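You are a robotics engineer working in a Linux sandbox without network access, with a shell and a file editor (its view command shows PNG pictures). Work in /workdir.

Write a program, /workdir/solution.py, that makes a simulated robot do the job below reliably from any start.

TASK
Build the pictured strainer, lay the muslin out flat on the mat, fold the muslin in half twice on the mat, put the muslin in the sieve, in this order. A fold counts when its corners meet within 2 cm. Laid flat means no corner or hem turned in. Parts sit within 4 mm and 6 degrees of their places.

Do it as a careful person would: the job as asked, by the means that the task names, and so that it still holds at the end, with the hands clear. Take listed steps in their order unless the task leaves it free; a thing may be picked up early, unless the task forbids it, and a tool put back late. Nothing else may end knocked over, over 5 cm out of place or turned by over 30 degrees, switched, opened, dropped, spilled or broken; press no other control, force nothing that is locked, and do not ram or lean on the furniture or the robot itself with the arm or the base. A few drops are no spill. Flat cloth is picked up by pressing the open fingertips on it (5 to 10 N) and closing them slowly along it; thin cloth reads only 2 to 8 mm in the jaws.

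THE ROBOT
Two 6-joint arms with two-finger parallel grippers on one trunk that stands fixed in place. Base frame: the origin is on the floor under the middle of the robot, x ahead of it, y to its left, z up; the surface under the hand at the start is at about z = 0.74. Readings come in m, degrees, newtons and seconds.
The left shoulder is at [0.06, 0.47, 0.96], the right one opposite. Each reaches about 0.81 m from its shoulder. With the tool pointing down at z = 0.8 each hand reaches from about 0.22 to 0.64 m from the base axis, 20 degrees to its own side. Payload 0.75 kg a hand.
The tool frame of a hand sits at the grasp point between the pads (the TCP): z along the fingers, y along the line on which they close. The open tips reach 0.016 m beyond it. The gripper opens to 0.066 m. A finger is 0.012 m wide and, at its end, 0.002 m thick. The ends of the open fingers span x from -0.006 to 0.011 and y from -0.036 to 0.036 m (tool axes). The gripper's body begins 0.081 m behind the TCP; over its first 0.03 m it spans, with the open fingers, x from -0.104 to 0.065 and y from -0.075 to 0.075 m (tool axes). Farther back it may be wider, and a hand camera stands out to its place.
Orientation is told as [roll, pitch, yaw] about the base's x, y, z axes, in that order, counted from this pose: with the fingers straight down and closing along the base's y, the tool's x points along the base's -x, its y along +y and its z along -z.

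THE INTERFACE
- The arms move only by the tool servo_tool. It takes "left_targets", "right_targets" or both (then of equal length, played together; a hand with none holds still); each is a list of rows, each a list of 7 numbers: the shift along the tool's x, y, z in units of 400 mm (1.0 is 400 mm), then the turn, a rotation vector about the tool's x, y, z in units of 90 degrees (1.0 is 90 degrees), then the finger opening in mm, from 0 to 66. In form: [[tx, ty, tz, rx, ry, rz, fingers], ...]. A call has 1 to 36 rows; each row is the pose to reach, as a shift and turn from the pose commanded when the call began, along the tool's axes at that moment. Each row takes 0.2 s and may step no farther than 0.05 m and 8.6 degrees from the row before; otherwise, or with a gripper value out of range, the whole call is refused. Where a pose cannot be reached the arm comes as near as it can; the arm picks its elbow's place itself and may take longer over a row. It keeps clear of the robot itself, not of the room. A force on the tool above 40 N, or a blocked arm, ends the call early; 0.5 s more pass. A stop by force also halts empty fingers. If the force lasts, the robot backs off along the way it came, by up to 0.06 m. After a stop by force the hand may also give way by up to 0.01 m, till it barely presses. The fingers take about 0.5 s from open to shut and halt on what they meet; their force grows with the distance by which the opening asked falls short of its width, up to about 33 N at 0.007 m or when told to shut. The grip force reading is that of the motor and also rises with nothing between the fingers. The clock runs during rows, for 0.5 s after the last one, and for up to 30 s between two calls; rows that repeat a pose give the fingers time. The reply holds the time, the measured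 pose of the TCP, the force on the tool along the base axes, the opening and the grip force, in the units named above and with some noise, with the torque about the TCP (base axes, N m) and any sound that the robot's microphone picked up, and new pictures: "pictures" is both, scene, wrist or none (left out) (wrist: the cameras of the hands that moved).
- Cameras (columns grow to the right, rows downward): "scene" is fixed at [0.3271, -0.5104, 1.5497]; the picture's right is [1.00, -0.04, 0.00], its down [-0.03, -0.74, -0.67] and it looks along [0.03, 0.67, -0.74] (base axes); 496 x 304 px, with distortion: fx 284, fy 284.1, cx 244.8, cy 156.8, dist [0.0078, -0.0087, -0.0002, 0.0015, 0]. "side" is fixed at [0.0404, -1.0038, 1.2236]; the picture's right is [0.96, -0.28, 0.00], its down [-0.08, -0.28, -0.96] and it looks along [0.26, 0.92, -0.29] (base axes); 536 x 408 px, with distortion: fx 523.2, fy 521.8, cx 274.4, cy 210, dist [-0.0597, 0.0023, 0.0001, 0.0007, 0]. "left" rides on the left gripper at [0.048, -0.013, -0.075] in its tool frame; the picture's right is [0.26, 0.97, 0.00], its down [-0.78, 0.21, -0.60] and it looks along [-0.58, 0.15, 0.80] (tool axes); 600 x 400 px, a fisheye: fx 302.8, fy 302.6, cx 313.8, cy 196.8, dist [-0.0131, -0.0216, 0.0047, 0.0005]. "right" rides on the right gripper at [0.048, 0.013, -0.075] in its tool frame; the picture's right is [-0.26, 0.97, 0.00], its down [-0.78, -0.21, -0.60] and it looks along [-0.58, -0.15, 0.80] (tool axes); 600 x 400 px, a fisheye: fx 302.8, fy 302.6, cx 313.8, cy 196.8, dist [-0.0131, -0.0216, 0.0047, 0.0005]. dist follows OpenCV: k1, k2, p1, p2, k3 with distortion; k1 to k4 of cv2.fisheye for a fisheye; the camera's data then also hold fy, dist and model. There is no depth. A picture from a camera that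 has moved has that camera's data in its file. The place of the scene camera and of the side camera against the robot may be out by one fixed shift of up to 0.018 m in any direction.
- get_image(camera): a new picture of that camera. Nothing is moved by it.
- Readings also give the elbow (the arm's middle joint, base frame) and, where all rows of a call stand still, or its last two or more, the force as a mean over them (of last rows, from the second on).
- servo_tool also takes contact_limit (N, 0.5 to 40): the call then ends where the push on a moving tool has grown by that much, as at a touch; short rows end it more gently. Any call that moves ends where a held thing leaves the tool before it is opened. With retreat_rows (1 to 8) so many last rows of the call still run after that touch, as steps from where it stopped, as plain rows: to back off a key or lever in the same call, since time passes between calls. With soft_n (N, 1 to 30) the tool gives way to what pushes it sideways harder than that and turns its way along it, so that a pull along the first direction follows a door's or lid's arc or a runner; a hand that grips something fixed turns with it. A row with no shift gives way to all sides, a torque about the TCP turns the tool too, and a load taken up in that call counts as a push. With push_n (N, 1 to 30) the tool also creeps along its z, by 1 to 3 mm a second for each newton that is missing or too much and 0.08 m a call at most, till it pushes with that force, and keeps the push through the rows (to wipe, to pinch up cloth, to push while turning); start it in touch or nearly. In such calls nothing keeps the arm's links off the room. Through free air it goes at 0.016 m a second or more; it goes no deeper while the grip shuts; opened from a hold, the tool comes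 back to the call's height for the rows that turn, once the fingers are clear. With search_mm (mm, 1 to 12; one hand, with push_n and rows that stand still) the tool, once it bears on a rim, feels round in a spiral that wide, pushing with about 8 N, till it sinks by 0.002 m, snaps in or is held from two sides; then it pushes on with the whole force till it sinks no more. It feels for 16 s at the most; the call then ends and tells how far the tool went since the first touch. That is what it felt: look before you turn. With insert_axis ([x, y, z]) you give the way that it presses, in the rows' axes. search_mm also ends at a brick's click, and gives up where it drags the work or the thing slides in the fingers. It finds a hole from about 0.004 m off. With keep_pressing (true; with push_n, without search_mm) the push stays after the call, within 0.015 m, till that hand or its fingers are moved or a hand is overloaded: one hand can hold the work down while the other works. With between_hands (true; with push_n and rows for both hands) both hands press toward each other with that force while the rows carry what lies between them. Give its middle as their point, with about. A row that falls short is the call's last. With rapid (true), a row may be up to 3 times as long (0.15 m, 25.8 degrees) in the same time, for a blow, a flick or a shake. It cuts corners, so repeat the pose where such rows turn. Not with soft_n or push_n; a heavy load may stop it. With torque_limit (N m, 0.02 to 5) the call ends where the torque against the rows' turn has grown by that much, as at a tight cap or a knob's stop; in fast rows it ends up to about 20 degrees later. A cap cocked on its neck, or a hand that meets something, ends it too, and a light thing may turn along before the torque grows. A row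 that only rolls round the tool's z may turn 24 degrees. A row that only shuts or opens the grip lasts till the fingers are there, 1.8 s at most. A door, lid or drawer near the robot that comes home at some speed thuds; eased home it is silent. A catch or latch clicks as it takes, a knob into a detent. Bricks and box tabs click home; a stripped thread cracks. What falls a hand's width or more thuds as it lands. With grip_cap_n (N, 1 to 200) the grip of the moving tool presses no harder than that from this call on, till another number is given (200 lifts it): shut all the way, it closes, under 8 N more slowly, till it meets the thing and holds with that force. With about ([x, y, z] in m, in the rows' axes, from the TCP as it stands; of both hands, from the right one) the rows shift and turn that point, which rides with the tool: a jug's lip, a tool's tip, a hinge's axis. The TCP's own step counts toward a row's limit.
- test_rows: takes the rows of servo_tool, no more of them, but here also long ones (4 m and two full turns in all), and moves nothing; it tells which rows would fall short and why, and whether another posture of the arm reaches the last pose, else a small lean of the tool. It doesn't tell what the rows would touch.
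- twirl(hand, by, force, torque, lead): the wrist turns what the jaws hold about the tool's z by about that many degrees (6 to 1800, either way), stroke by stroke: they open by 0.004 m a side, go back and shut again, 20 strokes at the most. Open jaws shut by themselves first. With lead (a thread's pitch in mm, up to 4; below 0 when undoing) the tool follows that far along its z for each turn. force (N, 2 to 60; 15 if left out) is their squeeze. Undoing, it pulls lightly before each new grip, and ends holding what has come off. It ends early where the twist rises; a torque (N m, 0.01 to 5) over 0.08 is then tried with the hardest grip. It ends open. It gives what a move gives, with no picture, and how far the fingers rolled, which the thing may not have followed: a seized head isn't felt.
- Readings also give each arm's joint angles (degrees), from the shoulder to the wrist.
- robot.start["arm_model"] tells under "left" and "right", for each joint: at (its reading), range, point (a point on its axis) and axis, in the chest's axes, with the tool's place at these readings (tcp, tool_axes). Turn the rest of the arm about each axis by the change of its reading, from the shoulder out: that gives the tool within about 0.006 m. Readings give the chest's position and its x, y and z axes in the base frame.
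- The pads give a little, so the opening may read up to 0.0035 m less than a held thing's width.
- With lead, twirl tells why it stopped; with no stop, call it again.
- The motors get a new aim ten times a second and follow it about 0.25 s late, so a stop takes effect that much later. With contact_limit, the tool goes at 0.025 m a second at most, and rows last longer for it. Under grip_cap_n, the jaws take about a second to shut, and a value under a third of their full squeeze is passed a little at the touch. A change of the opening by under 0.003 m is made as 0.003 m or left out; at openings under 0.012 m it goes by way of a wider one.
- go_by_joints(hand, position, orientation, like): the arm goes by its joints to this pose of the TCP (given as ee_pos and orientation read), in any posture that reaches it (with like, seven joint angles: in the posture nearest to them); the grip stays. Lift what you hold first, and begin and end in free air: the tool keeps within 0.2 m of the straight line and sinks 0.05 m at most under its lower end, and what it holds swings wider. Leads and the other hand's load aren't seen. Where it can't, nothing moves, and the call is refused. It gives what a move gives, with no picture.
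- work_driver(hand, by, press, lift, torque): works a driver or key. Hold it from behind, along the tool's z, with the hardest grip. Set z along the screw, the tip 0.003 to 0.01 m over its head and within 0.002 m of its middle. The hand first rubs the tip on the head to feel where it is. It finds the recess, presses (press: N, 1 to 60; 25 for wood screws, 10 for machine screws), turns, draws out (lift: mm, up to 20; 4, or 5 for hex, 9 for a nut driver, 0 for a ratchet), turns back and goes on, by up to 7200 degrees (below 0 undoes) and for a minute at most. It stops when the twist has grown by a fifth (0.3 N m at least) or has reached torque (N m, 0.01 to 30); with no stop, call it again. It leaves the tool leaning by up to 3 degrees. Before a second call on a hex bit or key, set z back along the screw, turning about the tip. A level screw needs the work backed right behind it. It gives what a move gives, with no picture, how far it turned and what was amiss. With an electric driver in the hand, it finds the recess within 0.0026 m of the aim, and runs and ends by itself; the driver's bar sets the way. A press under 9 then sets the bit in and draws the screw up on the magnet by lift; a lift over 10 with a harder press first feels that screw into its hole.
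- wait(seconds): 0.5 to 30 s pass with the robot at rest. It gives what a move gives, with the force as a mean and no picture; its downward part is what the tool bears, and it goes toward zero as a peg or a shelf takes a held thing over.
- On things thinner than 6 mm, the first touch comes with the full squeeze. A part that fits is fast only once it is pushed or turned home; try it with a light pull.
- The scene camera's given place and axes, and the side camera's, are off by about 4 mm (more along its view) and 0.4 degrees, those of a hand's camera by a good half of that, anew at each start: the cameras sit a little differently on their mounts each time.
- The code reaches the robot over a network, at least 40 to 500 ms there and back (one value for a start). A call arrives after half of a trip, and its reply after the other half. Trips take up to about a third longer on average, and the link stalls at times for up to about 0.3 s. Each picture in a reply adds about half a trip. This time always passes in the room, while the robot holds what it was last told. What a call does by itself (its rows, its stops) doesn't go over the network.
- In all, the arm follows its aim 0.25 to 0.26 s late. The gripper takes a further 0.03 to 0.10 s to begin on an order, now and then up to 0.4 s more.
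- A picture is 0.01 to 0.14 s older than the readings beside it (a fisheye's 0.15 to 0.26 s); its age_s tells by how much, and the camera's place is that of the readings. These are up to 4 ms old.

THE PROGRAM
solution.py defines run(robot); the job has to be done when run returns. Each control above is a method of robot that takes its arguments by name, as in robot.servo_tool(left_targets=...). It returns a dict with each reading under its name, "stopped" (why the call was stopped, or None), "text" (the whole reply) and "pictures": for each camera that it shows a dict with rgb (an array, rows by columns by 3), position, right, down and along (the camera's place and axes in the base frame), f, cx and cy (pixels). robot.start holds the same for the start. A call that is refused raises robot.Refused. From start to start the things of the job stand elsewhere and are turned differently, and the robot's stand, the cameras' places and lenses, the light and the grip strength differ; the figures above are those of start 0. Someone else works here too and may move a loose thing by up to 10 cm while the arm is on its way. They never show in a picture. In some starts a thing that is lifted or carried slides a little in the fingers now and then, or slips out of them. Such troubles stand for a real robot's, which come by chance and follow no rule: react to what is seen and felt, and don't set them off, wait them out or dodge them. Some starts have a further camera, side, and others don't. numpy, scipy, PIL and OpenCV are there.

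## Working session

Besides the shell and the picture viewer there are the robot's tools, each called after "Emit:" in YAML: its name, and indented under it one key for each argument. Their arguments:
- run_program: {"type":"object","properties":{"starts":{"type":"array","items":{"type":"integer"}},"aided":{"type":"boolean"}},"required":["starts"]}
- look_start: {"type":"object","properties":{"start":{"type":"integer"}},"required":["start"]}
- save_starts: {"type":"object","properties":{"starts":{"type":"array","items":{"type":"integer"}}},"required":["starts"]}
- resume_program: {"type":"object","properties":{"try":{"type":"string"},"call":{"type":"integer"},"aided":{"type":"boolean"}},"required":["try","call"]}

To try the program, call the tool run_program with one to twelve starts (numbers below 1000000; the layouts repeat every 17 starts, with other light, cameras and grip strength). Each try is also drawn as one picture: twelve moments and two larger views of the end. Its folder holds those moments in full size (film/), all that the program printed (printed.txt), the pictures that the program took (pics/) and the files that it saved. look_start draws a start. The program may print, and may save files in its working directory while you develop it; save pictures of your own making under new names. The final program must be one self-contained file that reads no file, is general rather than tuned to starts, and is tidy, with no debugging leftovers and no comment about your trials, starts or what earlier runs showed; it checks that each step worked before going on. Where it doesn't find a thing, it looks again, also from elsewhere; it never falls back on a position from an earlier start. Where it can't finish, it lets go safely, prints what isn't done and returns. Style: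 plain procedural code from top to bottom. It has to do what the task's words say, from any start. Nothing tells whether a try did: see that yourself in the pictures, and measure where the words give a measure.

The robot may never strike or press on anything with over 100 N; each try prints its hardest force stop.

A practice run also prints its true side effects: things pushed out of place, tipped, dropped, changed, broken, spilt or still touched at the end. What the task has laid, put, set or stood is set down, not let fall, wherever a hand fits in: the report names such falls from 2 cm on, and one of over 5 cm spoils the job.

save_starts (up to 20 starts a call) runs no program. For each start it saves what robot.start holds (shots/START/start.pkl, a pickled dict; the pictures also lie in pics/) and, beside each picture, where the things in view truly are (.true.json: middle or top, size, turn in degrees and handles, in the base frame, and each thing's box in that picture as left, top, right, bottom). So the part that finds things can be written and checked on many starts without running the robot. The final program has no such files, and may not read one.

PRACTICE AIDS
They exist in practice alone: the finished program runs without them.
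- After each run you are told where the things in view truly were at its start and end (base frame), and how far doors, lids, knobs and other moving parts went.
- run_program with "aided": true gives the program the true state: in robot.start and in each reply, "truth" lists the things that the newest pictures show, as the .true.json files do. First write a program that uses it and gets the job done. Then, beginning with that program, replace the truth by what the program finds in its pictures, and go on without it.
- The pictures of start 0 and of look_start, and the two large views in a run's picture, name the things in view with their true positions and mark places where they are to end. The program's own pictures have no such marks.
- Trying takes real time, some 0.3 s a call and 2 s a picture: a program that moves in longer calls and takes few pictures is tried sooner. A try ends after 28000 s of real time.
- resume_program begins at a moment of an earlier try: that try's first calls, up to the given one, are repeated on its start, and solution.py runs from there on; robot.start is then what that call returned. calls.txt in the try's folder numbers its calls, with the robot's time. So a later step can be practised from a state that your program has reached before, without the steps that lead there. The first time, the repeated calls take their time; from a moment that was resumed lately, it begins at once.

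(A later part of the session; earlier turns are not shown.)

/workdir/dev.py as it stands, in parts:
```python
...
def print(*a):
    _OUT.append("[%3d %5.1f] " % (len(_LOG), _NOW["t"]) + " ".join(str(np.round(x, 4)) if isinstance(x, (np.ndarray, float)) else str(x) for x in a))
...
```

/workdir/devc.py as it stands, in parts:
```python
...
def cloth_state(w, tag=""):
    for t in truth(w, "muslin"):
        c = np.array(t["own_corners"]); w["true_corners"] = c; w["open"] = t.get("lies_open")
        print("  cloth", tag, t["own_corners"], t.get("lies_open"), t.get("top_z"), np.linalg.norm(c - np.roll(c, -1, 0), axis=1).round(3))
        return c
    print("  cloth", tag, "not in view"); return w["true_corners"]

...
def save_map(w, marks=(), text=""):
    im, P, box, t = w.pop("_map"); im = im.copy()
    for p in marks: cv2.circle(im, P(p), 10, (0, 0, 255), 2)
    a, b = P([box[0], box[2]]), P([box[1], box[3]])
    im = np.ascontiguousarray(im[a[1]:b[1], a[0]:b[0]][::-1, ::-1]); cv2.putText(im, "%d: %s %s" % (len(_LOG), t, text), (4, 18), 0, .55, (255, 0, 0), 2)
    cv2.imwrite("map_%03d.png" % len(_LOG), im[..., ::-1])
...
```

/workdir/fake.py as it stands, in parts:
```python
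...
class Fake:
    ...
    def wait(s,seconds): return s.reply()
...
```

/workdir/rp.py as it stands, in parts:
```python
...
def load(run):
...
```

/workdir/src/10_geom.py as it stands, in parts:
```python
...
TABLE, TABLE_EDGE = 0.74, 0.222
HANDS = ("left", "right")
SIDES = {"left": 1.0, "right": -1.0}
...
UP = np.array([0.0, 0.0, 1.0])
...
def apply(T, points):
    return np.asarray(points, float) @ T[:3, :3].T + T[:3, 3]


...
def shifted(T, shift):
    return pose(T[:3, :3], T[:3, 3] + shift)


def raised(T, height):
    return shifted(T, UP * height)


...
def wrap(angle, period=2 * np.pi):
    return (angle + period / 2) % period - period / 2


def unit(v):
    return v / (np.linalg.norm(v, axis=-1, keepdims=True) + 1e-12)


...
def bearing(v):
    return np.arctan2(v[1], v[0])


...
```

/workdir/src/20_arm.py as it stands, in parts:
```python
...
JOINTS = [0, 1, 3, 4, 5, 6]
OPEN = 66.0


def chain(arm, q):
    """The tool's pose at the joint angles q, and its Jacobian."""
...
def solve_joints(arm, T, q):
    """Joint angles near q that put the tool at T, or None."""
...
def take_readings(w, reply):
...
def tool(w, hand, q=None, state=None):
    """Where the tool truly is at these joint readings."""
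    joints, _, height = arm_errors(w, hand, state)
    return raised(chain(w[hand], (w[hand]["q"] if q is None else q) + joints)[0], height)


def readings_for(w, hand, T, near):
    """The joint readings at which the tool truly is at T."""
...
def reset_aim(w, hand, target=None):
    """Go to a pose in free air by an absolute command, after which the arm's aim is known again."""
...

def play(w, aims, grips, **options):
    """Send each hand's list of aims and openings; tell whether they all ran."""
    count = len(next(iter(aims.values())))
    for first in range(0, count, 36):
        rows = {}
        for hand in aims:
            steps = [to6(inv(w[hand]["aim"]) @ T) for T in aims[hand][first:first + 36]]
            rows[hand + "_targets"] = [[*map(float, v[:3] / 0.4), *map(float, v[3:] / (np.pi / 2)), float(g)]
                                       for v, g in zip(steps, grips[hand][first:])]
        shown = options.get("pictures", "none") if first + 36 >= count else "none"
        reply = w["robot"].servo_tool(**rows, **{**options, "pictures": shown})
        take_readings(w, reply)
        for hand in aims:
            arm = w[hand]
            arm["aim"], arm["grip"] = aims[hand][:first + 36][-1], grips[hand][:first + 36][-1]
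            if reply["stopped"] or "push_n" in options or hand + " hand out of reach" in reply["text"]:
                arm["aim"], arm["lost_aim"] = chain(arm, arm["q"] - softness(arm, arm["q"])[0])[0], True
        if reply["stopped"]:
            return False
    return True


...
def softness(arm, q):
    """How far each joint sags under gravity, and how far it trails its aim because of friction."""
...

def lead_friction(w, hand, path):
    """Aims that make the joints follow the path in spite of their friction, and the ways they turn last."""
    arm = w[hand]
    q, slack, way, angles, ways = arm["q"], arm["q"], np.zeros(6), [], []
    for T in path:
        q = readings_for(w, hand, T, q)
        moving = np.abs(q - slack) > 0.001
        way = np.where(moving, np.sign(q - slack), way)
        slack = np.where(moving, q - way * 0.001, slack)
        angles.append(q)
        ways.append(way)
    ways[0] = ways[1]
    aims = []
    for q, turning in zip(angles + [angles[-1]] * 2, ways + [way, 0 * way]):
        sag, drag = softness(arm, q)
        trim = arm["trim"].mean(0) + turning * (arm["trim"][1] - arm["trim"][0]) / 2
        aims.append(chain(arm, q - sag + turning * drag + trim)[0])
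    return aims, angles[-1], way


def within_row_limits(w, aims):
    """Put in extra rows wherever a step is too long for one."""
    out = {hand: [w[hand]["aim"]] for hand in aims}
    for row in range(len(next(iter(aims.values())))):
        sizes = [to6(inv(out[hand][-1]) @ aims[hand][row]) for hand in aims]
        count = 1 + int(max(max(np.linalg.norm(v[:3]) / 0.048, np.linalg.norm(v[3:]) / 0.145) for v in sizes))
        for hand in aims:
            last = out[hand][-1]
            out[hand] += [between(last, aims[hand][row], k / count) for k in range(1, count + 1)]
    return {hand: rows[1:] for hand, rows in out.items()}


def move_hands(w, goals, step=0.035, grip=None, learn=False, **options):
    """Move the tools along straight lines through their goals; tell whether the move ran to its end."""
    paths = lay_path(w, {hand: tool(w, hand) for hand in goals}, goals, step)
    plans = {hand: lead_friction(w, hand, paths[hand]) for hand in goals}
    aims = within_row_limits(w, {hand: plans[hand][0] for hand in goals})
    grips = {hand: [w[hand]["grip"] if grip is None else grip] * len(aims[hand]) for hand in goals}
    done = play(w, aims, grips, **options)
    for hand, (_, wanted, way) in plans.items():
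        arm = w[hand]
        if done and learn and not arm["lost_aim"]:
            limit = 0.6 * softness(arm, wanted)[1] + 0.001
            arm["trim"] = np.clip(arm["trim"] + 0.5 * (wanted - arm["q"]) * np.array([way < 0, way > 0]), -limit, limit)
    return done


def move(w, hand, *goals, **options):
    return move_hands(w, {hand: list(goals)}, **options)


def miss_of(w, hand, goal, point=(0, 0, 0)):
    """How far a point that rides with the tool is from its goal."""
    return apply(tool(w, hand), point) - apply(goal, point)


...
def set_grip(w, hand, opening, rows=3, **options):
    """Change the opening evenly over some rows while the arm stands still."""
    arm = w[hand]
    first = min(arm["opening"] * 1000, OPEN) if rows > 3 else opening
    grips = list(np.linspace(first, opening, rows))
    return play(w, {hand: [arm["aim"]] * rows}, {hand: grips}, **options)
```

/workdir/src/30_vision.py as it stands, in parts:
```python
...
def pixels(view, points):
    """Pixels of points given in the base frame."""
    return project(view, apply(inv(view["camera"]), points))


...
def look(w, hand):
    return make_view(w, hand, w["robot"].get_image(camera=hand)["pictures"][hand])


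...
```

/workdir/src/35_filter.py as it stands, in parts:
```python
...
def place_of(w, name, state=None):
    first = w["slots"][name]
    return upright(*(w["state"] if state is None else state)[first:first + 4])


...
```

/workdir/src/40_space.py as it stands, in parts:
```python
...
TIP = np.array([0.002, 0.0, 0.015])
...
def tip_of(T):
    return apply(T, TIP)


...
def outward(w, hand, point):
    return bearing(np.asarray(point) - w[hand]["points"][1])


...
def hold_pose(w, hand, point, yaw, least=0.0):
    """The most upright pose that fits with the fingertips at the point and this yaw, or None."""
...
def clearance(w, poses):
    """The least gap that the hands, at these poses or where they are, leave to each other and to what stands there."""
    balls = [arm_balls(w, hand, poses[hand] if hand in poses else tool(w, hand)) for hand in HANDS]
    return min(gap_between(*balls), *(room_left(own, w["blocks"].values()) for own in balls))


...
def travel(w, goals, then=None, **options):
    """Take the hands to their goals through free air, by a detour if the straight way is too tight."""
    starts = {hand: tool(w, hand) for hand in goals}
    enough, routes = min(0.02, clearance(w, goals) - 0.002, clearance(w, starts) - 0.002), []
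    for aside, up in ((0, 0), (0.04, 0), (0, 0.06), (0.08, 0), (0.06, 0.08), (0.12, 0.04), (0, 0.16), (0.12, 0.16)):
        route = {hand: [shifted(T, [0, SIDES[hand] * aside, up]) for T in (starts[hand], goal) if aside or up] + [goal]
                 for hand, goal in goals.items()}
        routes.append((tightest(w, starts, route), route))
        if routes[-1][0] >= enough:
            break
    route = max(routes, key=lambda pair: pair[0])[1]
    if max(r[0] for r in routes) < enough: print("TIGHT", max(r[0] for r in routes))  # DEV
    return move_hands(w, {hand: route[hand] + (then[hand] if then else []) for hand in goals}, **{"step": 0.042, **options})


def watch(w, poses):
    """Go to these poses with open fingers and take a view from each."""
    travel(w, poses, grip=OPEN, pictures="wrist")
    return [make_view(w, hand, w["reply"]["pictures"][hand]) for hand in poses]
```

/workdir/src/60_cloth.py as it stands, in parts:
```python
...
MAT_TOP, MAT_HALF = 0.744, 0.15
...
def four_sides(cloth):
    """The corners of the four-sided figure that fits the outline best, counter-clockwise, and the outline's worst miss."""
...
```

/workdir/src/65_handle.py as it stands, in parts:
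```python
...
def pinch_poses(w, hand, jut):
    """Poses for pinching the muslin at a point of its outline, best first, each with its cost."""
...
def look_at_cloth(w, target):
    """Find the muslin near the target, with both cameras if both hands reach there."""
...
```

```bash
cd /workdir && ls runs/010_start2/ck*; sed -n 42,47p runs/010_start2/calls.txt | cut -c1-150; grep "seen" runs/010_start2/log.txt | cut -c1-200
python3 - <<'E'
s=open('src/20_arm.py').read()
s=s.replace('''def play(w, aims''','''def regain_aims(w, hands):
    for hand in hands:
        if w[hand]["lost_aim"]:
            reset_aim(w, hand)


def play(w, aims''')
open('src/20_arm.py','w').write(s)
s=open('src/40_space.py').read()
s=s.replace('''    starts = {hand: tool(w, hand) for hand in goals}
    enough''','''    regain_aims(w, goals)
    starts = {hand: tool(w, hand) for hand in goals}
    enough''')
s=s.replace('''def watch(w, poses):''','''def learn_touch(w, hand, height, doubt=0.0007):
    """Update the filter with the fingertips being at this height."""
    def tip_height(state):
        return tip_of(tool(w, hand, state=state))[2]

    J = np.array([tip_height(w["state"] + 1e-6 * d) - tip_height(w["state"]) for d in np.eye(len(w["state"]))]) / 1e-6
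    gain = w["doubt"] @ J / (J @ w["doubt"] @ J + doubt ** 2)
    print("touch", hand, (tip_height(w["state"]) - height) * 1e3, np.sqrt(J @ w["doubt"] @ J) * 1e3)  # DEV
    w["state"] = w["state"] + gain * (height - tip_height(w["state"]))
    w["doubt"] = w["doubt"] - np.outer(gain, J @ w["doubt"])


def press(w, hands, force, openings):
    """Let the tools creep along their fingers until they push with this force, while the fingers take these openings."""
    return play(w, {hand: [w[hand]["aim"]] * len(openings) for hand in hands}, dict.fromkeys(hands, openings), push_n=force)


def watch(w, poses):''')
open('src/40_space.py','w').write(s)
s=open('devc.py').read()
s+='''
def resumed(robot, path):
    w = _pickle.load(open("/workdir/runs/" + path, "rb")); w["robot"] = robot; take_readings(w, robot.start)
    for h in HANDS: reset_aim(w, h)
    return w
_SHOTS = []
def snap(w, hand, point, tag, size=70, view=None):
    v = view or look(w, hand); u = pixels(v, np.array(point))
    im = cv2.resize(cv2.getRectSubPix(v["rgb"], (2 * size, 2 * size), tuple(map(float, u))), (220, 220), interpolation=cv2.INTER_CUBIC)
    im = np.ascontiguousarray((255 * (im[::-1, ::-1] / 255.) ** 1.5).astype(np.uint8)); cv2.putText(im, tag, (3, 14), 0, .5, (255, 0, 0), 1); _SHOTS.append(im)
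    M = np.zeros((220 * ((len(_SHOTS) + 6) // 7), 1540, 3), np.uint8)
    for k, i in enumerate(_SHOTS): M[k // 7 * 220:k // 7 * 220 + 220, k % 7 * 220:k % 7 * 220 + 220] = i
    cv2.imwrite("snaps.png", M[..., ::-1])
'''
open('devc.py','w').write(s)
E
cat > t6.py <<'E'

def run(robot):
    w = resumed(robot, "010_start2/ck_043.pkl"); mat = place_of(w, "mat")
    w["blocks"] = {}
    cloth = look_at_cloth(w, mat[:3, 3]); C = cloth_state(w); save_map(w); Q = np.c_[four_sides(cloth)[0], [MAT_TOP] * 4]; mid = Q.mean(0)
    Q = Q[[np.linalg.norm(Q - c, axis=1).argmin() for c in C]]; print(Q)
    far = np.argsort(-Q[:, 0])[:2]; far = far[np.argsort(-Q[far, 1])]
    near = np.argsort(Q[:, 0])[:2]; near = near[np.argsort(-Q[near, 1])]
    # touch
    P = {h: hold_pose(w, h, apply(mat, [-.02, SIDES[h] * .1, .002]), -SIDES[h] * np.pi / 2) for h in HANDS}
    travel(w, {h: raised(P[h], .06) for h in HANDS}, {h: [raised(P[h], .008)] for h in HANDS}, grip=0.)
    for _ in range(2): press(w, HANDS, 5, [0.] * 6); print([(tip_of(tool(w, h)), w[h]["force"]) for h in HANDS])
    for h in HANDS: learn_touch(w, h, MAT_TOP + .001)
    move_hands(w, {h: [raised(P[h], .07)] for h in HANDS})
    # pinch study
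    P = {h: pinch_poses(w, h, {"point": Q[k], "inward": bearing(mid - Q[k])})[0][1] for h, k in zip(HANDS, far)}
    def shots(tag):
        for h in HANDS: snap(w, h, tip_of(P[h]), h[0] + tag + " %.1f" % (w[h]["opening"] * 1e3), 100)
        w["reply"] = robot.wait(seconds=.5) if 0 else w["reply"]; cloth_state(w, tag); print([(miss_of(w, h, P[h], TIP) * 1e3, w[h]["force"]) for h in HANDS])
    travel(w, {h: raised(P[h], .07) for h in HANDS}, {h: [raised(P[h], .012)] for h in HANDS}, grip=36., learn=True)
    move_hands(w, {h: [raised(P[h], .001)] for h in HANDS}, step=.006); press(w, HANDS, 6, [36.] * 4); shots("pressed")
    press(w, HANDS, 6, [32., 28., 24., 20.]); shots("half")
    press(w, HANDS, 6, [16., 13., 10.]); shots("10")
    play(w, {h: [w[h]["aim"]] * 3 for h in HANDS}, {"left": [0.] * 3, "right": [4.] * 3}); shots("shut")
    move_hands(w, {h: [raised(P[h], .045)] for h in HANDS}, step=.015); regain_aims(w, HANDS); shots("lifted")
    move_hands(w, {h: [raised(P[h], .004)] for h in HANDS}, step=.015)
    play(w, {h: [w[h]["aim"]] * 3 for h in HANDS}, {h: [15., 36., 36.] for h in HANDS}); shots("open")
    move_hands(w, {h: [raised(P[h], .04)] for h in HANDS}, step=.015, grip=66.); shots("up")
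E
./mk t6.py
```

```text
runs/010_start2/ck_004.pkl
runs/010_start2/ck_015.pkl
runs/010_start2/ck_029.pkl
runs/010_start2/ck_043.pkl
runs/010_start2/ck_056.pkl
runs/010_start2/ck_066.pkl
runs/010_start2/ck_079.pkl
42 150.7 s servo_tool
43 153.0 s servo_tool
44 157.3 s servo_tool
45 164.9 s servo_tool
46 167.0 s servo_tool
47 168.5 s servo_tool
[  5  17.1]   cloth seen 0.21 [[0.544, -0.183, 0.741], [0.49, -0.228, 0.741], [0.584, -0.291, 0.767], [0.629, -0.221, 0.741]] 0.22 0.789 [0.07  0.116 0.087 0.093]
[ 16  60.6]   cloth seen 0.35 [[0.373, 0.135, 0.745], [0.385, 0.04, 0.745], [0.431, -0.153, 0.764], [0.417, 0.017, 0.746]] 0.35 0.772 [0.096 0.199 0.172 0.126]
[ 30 110.3]   cloth seen 0.64 [[0.374, 0.24, 0.747], [0.462, 0.013, 0.745], [0.275, -0.071, 0.767], [0.396, 0.082, 0.749]] 0.61 0.768 [0.243 0.206 0.196 0.16 ]
[ 44 157.3]   cloth seen 0.98 [[0.343, 0.17, 0.756], [0.291, -0.038, 0.757], [0.464, -0.147, 0.741], [0.553, 0.069, 0.746]] 0.94 0.757 [0.214 0.205 0.234 0.233]
[ 58 204.7]   cloth seen 0.94 [[0.299, 0.187, 0.754], [0.241, -0.013, 0.766], [0.416, -0.132, 0.741], [0.512, 0.089, 0.745]] 0.9 0.766 [0.209 0.213 0.241 0.235]
[ 67 235.8]   cloth seen 0.97 [[0.323, 0.191, 0.755], [0.26, -0.01, 0.767], [0.439, -0.125, 0.747], [0.506, 0.09, 0.744]] 0.92 0.767 [0.211 0.214 0.225 0.209]
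[ 80 278.5]   cloth seen 0.98 [[0.536, 0.137, 0.745], [0.467, -0.076, 0.745], [0.249, -0.036, 0.749], [0.332, 0.165, 0.761]] 0.93 0.761 [0.224 0.222 0.218 0.207]
```

Emit:
resume_program:
  try: "010_start2"
  call: 43
  aided: true

```text
start 2: the program ran to its end; ended at 201 s after 35 calls; force stops 0; side effects: none; picture: runs/011_start2/film.png
truly, at the start (base frame, m): strainer base middle [0.298, 0.404, 0.748], turned -93.0 degrees; drip dish middle [0.596, 0.55, 0.76], turned -85.0 degrees; catch can middle [0.511, 0.578, 0.774], turned -85.0 degrees; strainer post middle [0.517, 0.694, 0.81], turned -85.0 degrees; strainer post middle [0.521, 0.649, 0.81], turned -85.0 degrees; strainer post middle [0.577, 0.699, 0.81], turned -85.0 degrees; strainer post middle [0.581, 0.654, 0.81], turned -85.0 degrees; tin hopper middle [0.342, 0.697, 0.784], turned -93.0 degrees; sieve middle [0.535, 0.376, 0.757], turned -98.0 degrees; muslin middle [0.555, -0.253, 0.754], its own corners [[0.544, -0.183, 0.741], [0.49, -0.228, 0.741], [0.584, -0.291, 0.767], [0.629, -0.221, 0.741]], 22% lying open; mat top [0.41, 0.046, 0.744], turned -109.0 degrees; sieve top [0.535, 0.376, 0.744], turned -98.0 degrees; mat middle [0.41, 0.046, 0.742], turned -109.0 degrees; hopper board middle [0.342, 0.697, 0.772], turned -93.0 degrees; yellow t-shirt middle [0.542, 0.881, 0.773], its own corners (two of the hem, then the upper outer ends) [[0.557, 0.925, 0.741], [0.562, 0.87, 0.741], [0.561, 0.782, 0.741], [0.491, 0.926, 0.741]], the middle of its top edge [0.54, 0.851, 0.797], 19% lying open
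truly, at the end (base frame, m): strainer base middle [0.298, 0.404, 0.748], turned -93.0 degrees; drip dish middle [0.596, 0.55, 0.76], turned -85.0 degrees; catch can middle [0.511, 0.578, 0.774], turned -85.0 degrees; strainer post middle [0.517, 0.694, 0.81], turned -85.0 degrees; strainer post middle [0.521, 0.649, 0.81], turned -85.0 degrees; strainer post middle [0.577, 0.699, 0.81], turned -85.0 degrees; strainer post middle [0.581, 0.654, 0.81], turned -85.0 degrees; tin hopper middle [0.342, 0.697, 0.784], turned -93.0 degrees; sieve middle [0.535, 0.376, 0.757], turned -98.0 degrees; muslin middle [0.412, 0.009, 0.746], its own corners [[0.355, 0.167, 0.756], [0.298, -0.041, 0.757], [0.467, -0.144, 0.748], [0.549, 0.076, 0.745]], 95% lying open; mat top [0.41, 0.046, 0.744], turned -109.0 degrees; sieve top [0.535, 0.376, 0.744], turned -98.0 degrees; mat middle [0.41, 0.046, 0.742], turned -109.0 degrees; leaflet middle [0.841, 0.291, 0.873], turned -107.0 degrees
wall 149 cpu 1 [ 35 200.4] [(array([-0.652 ,  0.462 , 42.7026]), array([ 5.2, -4. ,  0.6])), (array([ 0.0721,  0.0408, 41.3686]), array([-0.2,  0.2, -0.5]))]
```

```bash
cd /workdir; sed 's/array//g' runs/011_start2/log.txt | cut -c1-190
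```

```text
[  3 159.5] observe mat left True 67 0.76 0.5 [ 0.4102  0.046   0.744  -0.3228]
[  3 159.5] observe mat right True 66 0.8 1.4 [ 0.4102  0.046   0.744  -0.3226]
[  3 159.5]   cloth  [[0.343, 0.17, 0.756], [0.291, -0.038, 0.757], [0.464, -0.147, 0.741], [0.553, 0.069, 0.746]] 0.94 0.757 [0.214 0.205 0.234 0.233]
[  3 159.5] [[ 0.3346  0.1725  0.744 ]
 [ 0.2528 -0.0635  0.744 ]
 [ 0.4669 -0.1449  0.744 ]
 [ 0.5575  0.0688  0.744 ]]
[  5 166.1] [(([0.4235, 0.1458, 0.7445]), ([-1.98,  1.84,  1.15])), (([ 0.3625, -0.0392,  0.7508]), ([-2.58, -3.82,  3.5 ]))]
[  6 167.9] [(([0.4239, 0.1454, 0.7443]), ([-7.11,  6.32,  8.37])), (([ 0.3626, -0.0393,  0.7508]), ([-2.87, -4.44,  7.74]))]
[  6 167.9] touch left -0.68 2.0779
[  6 167.9] touch right 5.8554 2.876
[ 14 179.5]   cloth pressed [[0.343, 0.17, 0.756], [0.292, -0.038, 0.757], [0.469, -0.146, 0.746], [0.553, 0.07, 0.746]] 0.94 0.757 [0.214 0.208 0.232 0.233]
[ 14 179.5] [(([ 5.6522, -4.9451,  3.4936]), ([-5.23,  3.91,  0.67])), (([1.3217, 1.5479, 4.1891]), ([-2.31, -2.03,  4.14]))]
[ 17 183.3]   cloth half [[0.348, 0.168, 0.756], [0.293, -0.038, 0.756], [0.454, -0.131, 0.746], [0.56, 0.066, 0.745]] 0.94 0.756 [0.213 0.186 0.224 0.236]
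[ 17 183.3] [(([  7.089 , -11.6873,   1.3014]), ([-7.83,  6.07,  7.39])), (([2.1512, 5.5525, 4.0335]), ([-3.35, -1.28,  5.56]))]
[ 20 187.1]   cloth 10 [[0.354, 0.168, 0.756], [0.294, -0.039, 0.757], [0.452, -0.13, 0.745], [0.558, 0.062, 0.745]] 0.95 0.757 [0.216 0.183 0.219 0.23 ]
[ 20 187.1] [(([  9.6988, -13.6798,   1.4898]), ([-3.67,  2.93,  6.63])), (([3.0055, 5.6682, 4.1566]), ([-2.75, -0.71,  7.6 ]))]
[ 21 188.9] stopped: stopped in row 1 (right hand): the held thing left the tool; the commanded pose is now the measured one
[ 23 188.9]   cloth shut [[0.356, 0.166, 0.756], [0.296, -0.04, 0.758], [0.453, -0.131, 0.744], [0.549, 0.06, 0.744]] 0.94 0.758 [0.215 0.182 0.214 0.221]
[ 23 188.9] [(([  9.1581, -14.1039,   1.4952]), ([-5.85,  4.59,  7.31])), (([3.6461, 5.8112, 4.0753]), ([ 0.18,  1.39, 10.08]))]
[ 28 193.4]   cloth lifted [[0.355, 0.167, 0.756], [0.297, -0.041, 0.757], [0.449, -0.137, 0.783], [0.537, 0.073, 0.782]] 0.9 0.792 [0.216 0.182 0.228 0.206]
[ 28 193.4] [(([-2.3231, -1.0481, 39.0917]), ([ 4.3, -4.1,  0. ])), (([-0.3926, -0.0168, 42.2445]), ([-0.8,  0.6, -0.6]))]
[ 32 197.7]   cloth open [[0.355, 0.167, 0.756], [0.298, -0.041, 0.757], [0.451, -0.118, 0.757], [0.549, 0.076, 0.745]] 0.93 0.757 [0.216 0.171 0.218 0.215]
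[ 32 197.7] [(([-0.6129, -1.1671,  4.6081]), ([-1.1 ,  0.6 , -0.29])), (([0.6811, 0.4678, 5.0652]), ([1.15, 0.69, 0.01]))]
[ 35 200.4]   cloth up [[0.355, 0.167, 0.756], [0.298, -0.041, 0.757], [0.467, -0.144, 0.748], [0.549, 0.076, 0.745]] 0.95 0.757 [0.216 0.198 0.235 0.215]
[ 35 200.4] [(([-0.652 ,  0.462 , 42.7026]), ([ 5.2, -4. ,  0.6])), (([ 0.0721,  0.0408, 41.3686]), ([-0.2,  0.2, -0.5]))]
```

View /workdir/runs/011_start2/snaps.png

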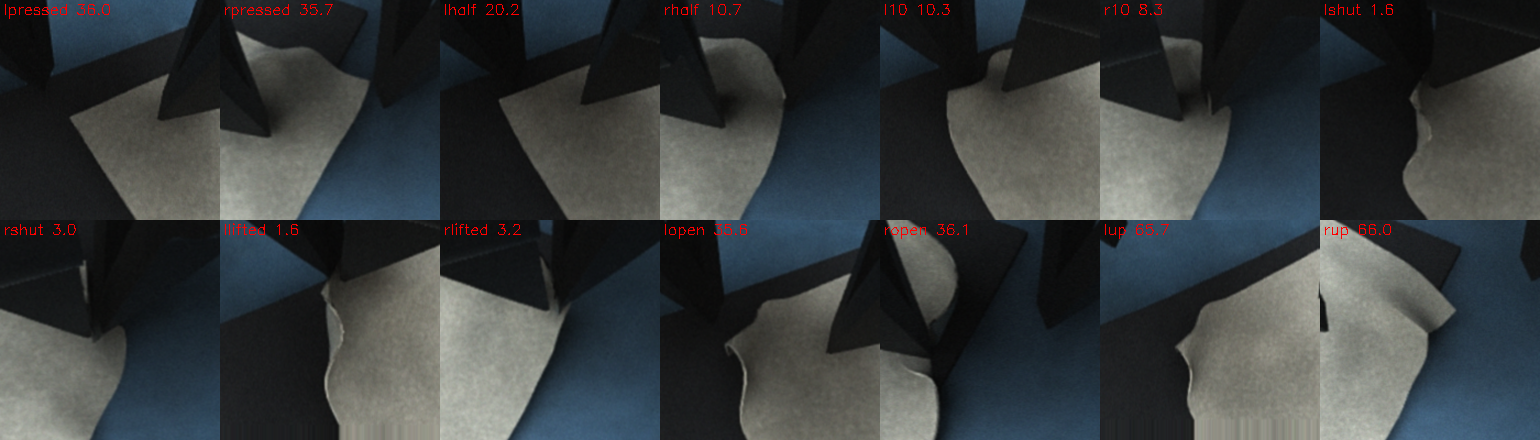

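```bash
cd /workdir && python3 - <<'E'
exec(open('rp.py').read())
s,L=pickle.load(open('runs/011_start2/log.pkl','rb'))
for k,(nm,kw,r) in enumerate(L):
    if nm=='servo_tool' and k>8: print(k,[round(x[6]) for x in kw['right_targets']][-5:],kw.get('push_n'),r['t'],r['left_opening'],r['left_grasp_force'],r['right_opening'],r['right_grasp_force'])
E
cat > t6.py <<'E'

def run(robot):
    w = resumed(robot, "010_start2/ck_043.pkl"); mat = place_of(w, "mat")
    w["blocks"] = {}
    spots = [{"left": [.42, .24], "right": [.3, -.25]}, {"left": [.62, .2], "right": [.55, -.25]}]
    for spot, yaw in zip(spots, (0, np.pi / 2)):
        P = {h: hold_pose(w, h, [*spot[h], TABLE], outward(w, h, [*spot[h], 0]) + yaw) for h in HANDS}
        travel(w, {h: raised(P[h], .08) for h in HANDS}, {h: [raised(P[h], .015)] for h in HANDS}, grip=0.)
        for d in (.005, -.003, -.01, -.017, -.024, -.031, -.02, -.01, .02):
            aims = {h: chain(w[h], (q := readings_for(w, h, raised(P[h], d), w[h]["q"])) - softness(w[h], q)[0])[0] for h in HANDS}
            play(w, {h: [aims[h]] * 5 for h in HANDS}, {h: [0.] * 5 for h in HANDS})
            for h in HANDS:
                a = w[h]; e = np.degrees(solve_joints(a, a["aim"], a["q"]) - a["q"] + softness(a, a["q"])[0]); tau = chain(a, a["q"])[1].T @ np.r_[a["force"], w["reply"][h + "_wrist_torque"]]
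                print(h[0], d, (miss_of(w, h, P[h], TIP) * 1e3).round(1), a["force"], e.round(2), tau.round(2))
        move_hands(w, {h: [raised(P[h], .08)] for h in HANDS})
E
./mk t6.py
```

```text
9 [36, 36, 36, 36, 36] None 176.2 0.036 0.0 0.036 0.0
10 [36, 36, 36, 36, 36] None 178.0 0.036 0.0 0.0356 0.1
11 [36, 36, 36, 36] 6 179.5 0.036 0.2 0.0357 0.0
14 [32, 28, 24, 20] 6 183.3 0.0202 1.1 0.0107 1.3
17 [16, 13, 10] 6 187.1 0.0103 0.0 0.0083 2.0
20 [4, 4, 4] None 188.9 0.0016 22.9 0.003 0.0
23 [4, 4, 4, 4, 4] None 191.7 0.0016 23.3 0.0032 0.2
28 [4, 4, 4, 4, 4] None 196.1 0.0016 23.5 0.0032 0.0
29 [15, 36, 36] None 197.7 0.0356 0.0 0.0361 0.1
32 [66, 66, 66, 66, 66] None 200.4 0.0657 0.1 0.066 0.0
```

Emit:
resume_program:
  try: "010_start2"
  call: 43
  aided: true

```text
start 2: the program ran to its end; ended at 198 s after 26 calls; force stops 4, the hardest at 53 N; side effects: none; picture: runs/012_start2/film.png
truly, at the start (base frame, m): strainer base middle [0.298, 0.404, 0.748], turned -93.0 degrees; drip dish middle [0.596, 0.55, 0.76], turned -85.0 degrees; catch can middle [0.511, 0.578, 0.774], turned -85.0 degrees; strainer post middle [0.517, 0.694, 0.81], turned -85.0 degrees; strainer post middle [0.521, 0.649, 0.81], turned -85.0 degrees; strainer post middle [0.577, 0.699, 0.81], turned -85.0 degrees; strainer post middle [0.581, 0.654, 0.81], turned -85.0 degrees; tin hopper middle [0.342, 0.697, 0.784], turned -93.0 degrees; sieve middle [0.535, 0.376, 0.757], turned -98.0 degrees; muslin middle [0.555, -0.253, 0.754], its own corners [[0.544, -0.183, 0.741], [0.49, -0.228, 0.741], [0.584, -0.291, 0.767], [0.629, -0.221, 0.741]], 22% lying open; mat top [0.41, 0.046, 0.744], turned -109.0 degrees; sieve top [0.535, 0.376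, 0.744], turned -98.0 degrees; mat middle [0.41, 0.046, 0.742], turned -109.0 degrees; hopper board middle [0.342, 0.697, 0.772], turned -93.0 degrees; yellow t-shirt middle [0.542, 0.881, 0.773], its own corners (two of the hem, then the upper outer ends) [[0.557, 0.925, 0.741], [0.562, 0.87, 0.741], [0.561, 0.782, 0.741], [0.491, 0.926, 0.741]], the middle of its top edge [0.54, 0.851, 0.797], 19% lying open
truly, at the end (base frame, m): strainer base middle [0.298, 0.404, 0.748], turned -93.0 degrees; drip dish middle [0.596, 0.55, 0.76], turned -85.0 degrees; catch can middle [0.511, 0.578, 0.774], turned -85.0 degrees; strainer post middle [0.517, 0.694, 0.81], turned -85.0 degrees; strainer post middle [0.521, 0.649, 0.81], turned -85.0 degrees; strainer post middle [0.577, 0.699, 0.81], turned -85.0 degrees; strainer post middle [0.581, 0.654, 0.81], turned -85.0 degrees; tin hopper middle [0.342, 0.697, 0.784], turned -93.0 degrees; sieve middle [0.535, 0.376, 0.757], turned -98.0 degrees; muslin middle [0.401, 0.009, 0.746], its own corners [[0.343, 0.17, 0.756], [0.291, -0.038, 0.757], [0.464, -0.147, 0.741], [0.553, 0.069, 0.746]], 94% lying open; mat top [0.41, 0.046, 0.744], turned -109.0 degrees; sieve top [0.535, 0.376, 0.744], turned -98.0 degrees; leaflet middle [0.841, 0.291, 0.873], turned -107.0 degrees; mat middle [0.41, 0.046, 0.742], turned -109.0 degrees; leg board middle [0.554, 0.612, 0.75], turned -85.0 degrees
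wall 52 cpu 0 [ 25 195.8] r 0.02 [-2.6 -2.4  8.5] [ 1.69  0.97 -2.19] [ 0.1  -1.44  0.42  0.05 -0.18  0.22] [ 0.1   0.66 -0.2   0.06 -0.51  0.01]
```

```bash
cd /workdir && for h in l r; do grep "\] $h " runs/012_start2/log.txt | cut -c13-190; done
```

```text
l 0.005 [ 5.1 -1.2 15.1] [ 0.53 -0.34  1.4 ] [ 0.13  1.25  0.19  0.27 -0.29  0.05] [-0.03 -0.58 -0.42  0.04  0.01  0.03]
l -0.003 [ 4.7 -2.2  7.6] [ 0.75 -0.71  1.36] [ 0.09  1.38  0.07 -0.01 -0.19  0.21] [ 0.06 -0.68 -0.6   0.03 -0.09  0.02]
l -0.01 [ 4.1 -1.7  0.6] [-0.61  0.23  3.93] [ 0.11  1.4   0.04 -0.02 -0.37  0.23] [ 0.07 -1.42 -0.42  0.    0.26 -0.01]
l -0.017 [ 3.9 -1.8  0.8] [-3.2  1.8  6.4] [ 0. -0.  0.  0. -0. -0.] [ 0.11 -1.93  0.26  0.02  0.8  -0.01]
l -0.024 [ 4.3 -1.8  0.7] [-9.58  7.25 21.43] [-0. -0.  0. -0. -0.  0.] [-0.4  -6.77  0.51 -0.13  2.38  0.01]
l -0.031 [ 4.6 -2.   0.3] [-10.75   9.35  25.38] [ 0. -0.  0.  0. -0. -0.] [-0.92 -7.83  0.76 -0.27  3.    0.04]
l -0.02 [ 4.6 -1.9  0.7] [-6.38  3.68 16.03] [-0. -0.  0. -0. -0.  0.] [ 0.15 -5.38 -0.28  0.04  1.47  0.01]
l -0.01 [ 4.7 -1.9  0.5] [-1.9   1.78 10.8 ] [ 0.07  1.4  -0.    0.15 -0.14 -0.03] [-0.15 -3.91 -0.98 -0.13  0.71 -0.05]
l 0.02 [-4.7  3.7  7.9] [ 1.05 -0.7  -2.65] [ 0.05 -1.64  0.01  0.08 -0.    0.31] [-0.    0.83 -0.02  0.01 -0.31  0.01]
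l 0.005 [ 0.1 -1.5 16.2] [-4.56  2.15  1.28] [-0.09  1.36 -0.57 -0.11 -0.3   0.02] [0.02 0.28 1.2  0.04 1.02 0.03]
l -0.003 [ 1.2 -2.  10.3] [-4.48  1.92  1.61] [-0.09  1.57 -0.64 -0.09 -0.15  0.01] [0.12 0.07 1.05 0.06 0.97 0.03]
l -0.01 [ 0.8 -1.5  2.3] [-5.82  2.85  1.57] [-0.06  1.48 -0.61 -0.11 -0.28  0.05] [ 0.01  0.45  1.58 -0.    1.27 -0.01]
l -0.017 [ 2.2 -2.1  0.2] [-8.96  4.22  5.68] [-0.07  1.91 -0.54 -0.09 -0.48  0.04] [ 0.06 -1.34  1.31  0.05  1.75  0.04]
l -0.024 [ 3.9 -2.6 -0.2] [-12.78   5.9   11.74] [-0.03  2.47 -0.39 -0.09 -0.89  0.06] [ 0.17 -4.2   0.6   0.04  2.26  0.01]
l -0.031 [ 5.6 -3.3 -0.4] [-17.08   7.83  18.26] [-0.03  3.14 -0.44 -0.06 -1.11  0.05] [ 0.29 -7.3  -0.15  0.12  2.78  0.01]
l -0.02 [ 5.6 -3.4 -0.2] [-9.02  3.57 14.32] [-0.04  1.84  0.   -0.06 -0.25  0.04] [ 0.46 -6.93 -1.83  0.13  1.05  0.01]
l -0.01 [ 4.9 -3.6  0.5] [ 0.39 -1.13  4.64] [-0.05  0.76  0.33 -0.19  0.31  0.08] [ 0.51 -3.26 -2.    0.12 -0.61  0.01]
l 0.02 [-2.8  0.5  7. ] [ 6.59 -3.34 -2.27] [-0.01 -1.3   0.14 -0.22  0.36  0.17] [ 0.07 -0.14 -1.57  0.01 -1.39 -0.  ]
r 0.005 [ 2.2  0.8 10.4] [-0.65 -0.96  1.62] [ 0.13  1.03 -0.17  0.03 -0.08  0.14] [-0.07 -0.21  0.35 -0.04  0.33 -0.02]
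r -0.003 [2.5 1.2 4.1] [-1.65 -2.95  8.15] [ 0.08  1.32 -0.18  0.18 -0.26 -0.03] [-0.32 -1.79  0.43 -0.15  0.88 -0.04]
r -0.01 [2.7 1.2 4. ] [ -7.7  -10.91  30.16] [ 0.1   2.53 -0.21  0.18 -1.45 -0.01] [-1.   -6.62  1.88 -0.31  3.24  0.04]
r -0.017 [3.9 0.1 4. ] [1.6 0.8 0.5] [ 0.  0.  0.  0. -0. -0.] [-0.12 -0.4  -0.75 -0.09 -0.23 -0.03]
r -0.024 [3.9 0.4 3.8] [-11.73 -17.52  43.23] [ 0.  0.  0.  0. -0. -0.] [-1.69 -9.86  2.75 -0.6   4.21 -0.04]
r -0.031 [4.2 0.3 3.7] [-13.75 -18.3   44.29] [ 0.  0.  0.  0. -0. -0.] [-1.5  -9.79  3.51 -0.45  4.6   0.01]
r -0.02 [4.  0.3 3.8] [-10.55 -13.41  38.91] [ 0.  0.  0.  0. -0. -0.] [-0.99 -9.14  1.81 -0.31  3.52  0.01]
r -0.01 [4.1 0.2 3.9] [ -7.96 -12.31  31.  ] [ 0.26  2.67 -0.54  0.59 -0.77  0.01] [-1.17 -6.93  1.98 -0.56  3.15 -0.11]
r 0.02 [-2.6 -4.9 13.9] [ 0.19 -0.44 -2.4 ] [ 0.21 -0.94 -0.28  0.31  0.1  -0.14] [-0.09  0.67  0.31 -0.11 -0.12 -0.05]
r 0.005 [ 3.2  0.3 12.7] [ 0.3  -0.11  0.56] [ 0.11  0.66  0.33 -0.   -0.39  0.26] [-0.12 -0.23 -0.11 -0.03  0.07  0.  ]
r -0.003 [4.4 1.  9.4] [-0.5  -0.2   1.49] [ 0.09  1.27  0.09  0.01 -0.27  0.24] [ 0.   -0.57 -0.09  0.    0.24  0.01]
r -0.01 [5.1 1.1 5.6] [-0.99 -0.83  6.22] [ 0.11  1.64  0.03  0.01 -0.38  0.27] [-0.16 -2.93 -1.06 -0.06  0.42 -0.03]
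r -0.017 [6.  1.5 5.2] [-7.94 -3.87 13.03] [ 0.11  2.36 -0.01  0.01 -0.86  0.27] [-0.14 -4.99 -0.22 -0.02  1.99 -0.04]
r -0.024 [7.  1.8 5.2] [-12.87  -6.1   21.21] [ 0.12  3.1  -0.01  0.02 -1.4   0.27] [-0.17 -8.17 -0.42 -0.06  3.2  -0.03]
r -0.031 [8.  2.  5.2] [-21.74 -10.11  28.91] [ 0.15  3.82  0.03  0.02 -2.06  0.3 ] [ -0.25 -10.33   0.85  -0.03   5.16  -0.  ]
r -0.02 [7.2 2.  5. ] [-14.94  -6.75  24.63] [ 0.11  2.49  0.33  0.02 -1.22  0.26] [-0.04 -9.75 -0.77  0.01  3.47 -0.04]
r -0.01 [6.1 1.5 5.3] [-5.97 -2.5  14.63] [ 0.12  1.42  0.42  0.01 -0.55  0.27] [ 0.06 -6.52 -1.63  0.1   1.35  0.01]
r 0.02 [-2.6 -2.4  8.5] [ 1.69  0.97 -2.19] [ 0.1  -1.44  0.42  0.05 -0.18  0.22] [ 0.1   0.66 -0.2   0.06 -0.51  0.01]
```

```bash
cd /workdir && python3 - <<'E'
s=open('src/20_arm.py').read()
s=s.replace('''OPEN = 66.0
''','''OPEN = 66.0
STIFFNESS = np.degrees([4.2, 4.2, 3.8, 2.2, 2.2, 2.2])
''')
s=s.replace('''def within_row_limits(w, aims):''','''def pressing_aim(arm, q, force):
    """The aim that makes the tool, when it rests on something at the joint readings q, bear down with this force."""
    sag, drag = softness(arm, q)
    torques = -force * chain(arm, q)[1][2]
    return chain(arm, q - sag + torques / STIFFNESS + (np.arange(6) == 1) * (drag + arm["trim"][1]))[0]


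def within_row_limits(w, aims):''')
s=s.replace('''def lead_friction(w, hand, path):''','''def lead_friction(w, hand, path, force):''')
s=s.replace('''        aims.append(chain(arm, q - sag + turning * drag + trim)[0])''','''        push = -force * chain(arm, q)[1][2] / STIFFNESS
        aims.append(chain(arm, q - sag + turning * drag + trim + push)[0])''')
s=s.replace("grip=None, learn=False, **options):","grip=None, learn=False, force=0.0, **options):").replace("lead_friction(w, hand, paths[hand])","lead_friction(w, hand, paths[hand], force)")
open('src/20_arm.py','w').write(s)
s=open('src/40_space.py').read()
a=s.index("def press(");b=s.index("def watch(w")
s=s[:a]+'''def press(w, hands, force, openings):
    """Bear down with this force where the tools are, while the fingers take these openings."""
    return play(w, {hand: [pressing_aim(w[hand], w[hand]["q"], force)] * len(openings) for hand in hands},
                dict.fromkeys(hands, openings))


'''+s[b:]
open('src/40_space.py','w').write(s)
E
cat > t6.py <<'E'

def run(robot):
    w = resumed(robot, "010_start2/ck_043.pkl"); mat = place_of(w, "mat")
    w["blocks"] = {}
    C = cloth_state(w); Q = np.array([[0.3346,0.1725,0.744],[0.2528,-0.0635,0.744],[0.4669,-0.1449,0.744],[0.5575,0.0688,0.744]]); mid = Q.mean(0)
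    learn_touch(w, "right", tip_of(tool(w, "right"))[2] - .005)
    def state(tag, P): cloth_state(w, tag); print([(h, (miss_of(w, h, P[h], TIP) * 1e3).round(1), w[h]["force"]) for h in P])
    for k, hand, other in ((1, "right", "left"), (0, "left", "right")):
        out = unit(Q[k] - mid); way = bearing(out)
        yaws = {h: outward(w, h, mid) + wrap(way - np.pi / 2 - outward(w, h, mid), np.pi) for h in HANDS}
        P = {hand: hold_pose(w, hand, Q[k] - .075 * out + UP * .001, yaws[hand]), other: hold_pose(w, other, Q[k] - .27 * out + UP * .001, yaws[other])}
        print("gap", clearance(w, P))
        travel(w, {h: raised(P[h], .07) for h in HANDS}, grip=66., learn=True); snap(w, hand, Q[k] - .02 * out, "before", 100)
        move_hands(w, {h: [raised(P[h], .012)] for h in HANDS}, grip=0.)
        move_hands(w, {h: [P[h]] for h in HANDS}, step=.006); state("down", P)
        press(w, [other], 8, [0.] * 3); state("held", P)
        for turn, force in ((0, 3.), (0, 6.)):
            move(w, hand, raised(P[hand], .01), P[hand], step=.015); press(w, [hand], force, [0.] * 3); state("pressed", P)
            for d in (.04, .09):
                move(w, hand, shifted(P[hand], d * out), step=.008, force=force); state("swept", {hand: shifted(P[hand], d * out)}); snap(w, hand, tip_of(tool(w, hand)), "sweep", 100)
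            move(w, hand, raised(tool(w, hand), .03), raised(P[hand], .06), grip=66.); state("up", P); snap(w, hand, Q[k] - .02 * out, "after", 100); set_grip(w, hand, 0.)
        move_hands(w, {h: [raised(P[h], .1)] for h in HANDS})
E
./mk t6.py
```

```text
(no output)
```

Emit:
resume_program:
  try: "010_start2"
  call: 43
  aided: true

```text
start 2: the program ran to its end; ended at 233 s after 50 calls; force stops 0; side effects: none; picture: runs/013_start2/film.png
truly, at the start (base frame, m): strainer base middle [0.298, 0.404, 0.748], turned -93.0 degrees; drip dish middle [0.596, 0.55, 0.76], turned -85.0 degrees; catch can middle [0.511, 0.578, 0.774], turned -85.0 degrees; strainer post middle [0.517, 0.694, 0.81], turned -85.0 degrees; strainer post middle [0.521, 0.649, 0.81], turned -85.0 degrees; strainer post middle [0.577, 0.699, 0.81], turned -85.0 degrees; strainer post middle [0.581, 0.654, 0.81], turned -85.0 degrees; tin hopper middle [0.342, 0.697, 0.784], turned -93.0 degrees; sieve middle [0.535, 0.376, 0.757], turned -98.0 degrees; muslin middle [0.555, -0.253, 0.754], its own corners [[0.544, -0.183, 0.741], [0.49, -0.228, 0.741], [0.584, -0.291, 0.767], [0.629, -0.221, 0.741]], 22% lying open; mat top [0.41, 0.046, 0.744], turned -109.0 degrees; sieve top [0.535, 0.376, 0.744], turned -98.0 degrees; mat middle [0.41, 0.046, 0.742], turned -109.0 degrees; hopper board middle [0.342, 0.697, 0.772], turned -93.0 degrees; yellow t-shirt middle [0.542, 0.881, 0.773], its own corners (two of the hem, then the upper outer ends) [[0.557, 0.925, 0.741], [0.562, 0.87, 0.741], [0.561, 0.782, 0.741], [0.491, 0.926, 0.741]], the middle of its top edge [0.54, 0.851, 0.797], 19% lying open
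truly, at the end (base frame, m): strainer base middle [0.298, 0.404, 0.748], turned -93.0 degrees; drip dish middle [0.596, 0.55, 0.76], turned -85.0 degrees; catch can middle [0.511, 0.578, 0.774], turned -85.0 degrees; strainer post middle [0.517, 0.694, 0.81], turned -85.0 degrees; strainer post middle [0.521, 0.649, 0.81], turned -85.0 degrees; strainer post middle [0.577, 0.699, 0.81], turned -85.0 degrees; strainer post middle [0.581, 0.654, 0.81], turned -85.0 degrees; tin hopper middle [0.342, 0.697, 0.784], turned -93.0 degrees; sieve middle [0.535, 0.376, 0.757], turned -98.0 degrees; muslin middle [0.388, 0.014, 0.746], its own corners [[0.333, 0.171, 0.749], [0.237, -0.045, 0.752], [0.451, -0.146, 0.741], [0.537, 0.078, 0.746]], 93% lying open; mat top [0.41, 0.047, 0.744], turned -109.0 degrees; sieve top [0.535, 0.376, 0.744], turned -98.0 degrees; mat middle [0.41, 0.047, 0.742], turned -109.0 degrees
wall 273 cpu 1 [ 47 228.9] [('left', array([-0.1,  0.3, 59.6]), array([-1.3,  0.9, -0.2])), ('right', array([1.1, 0.7, 0.2]), array([-1.8,  0.3, 15. ]))]
```

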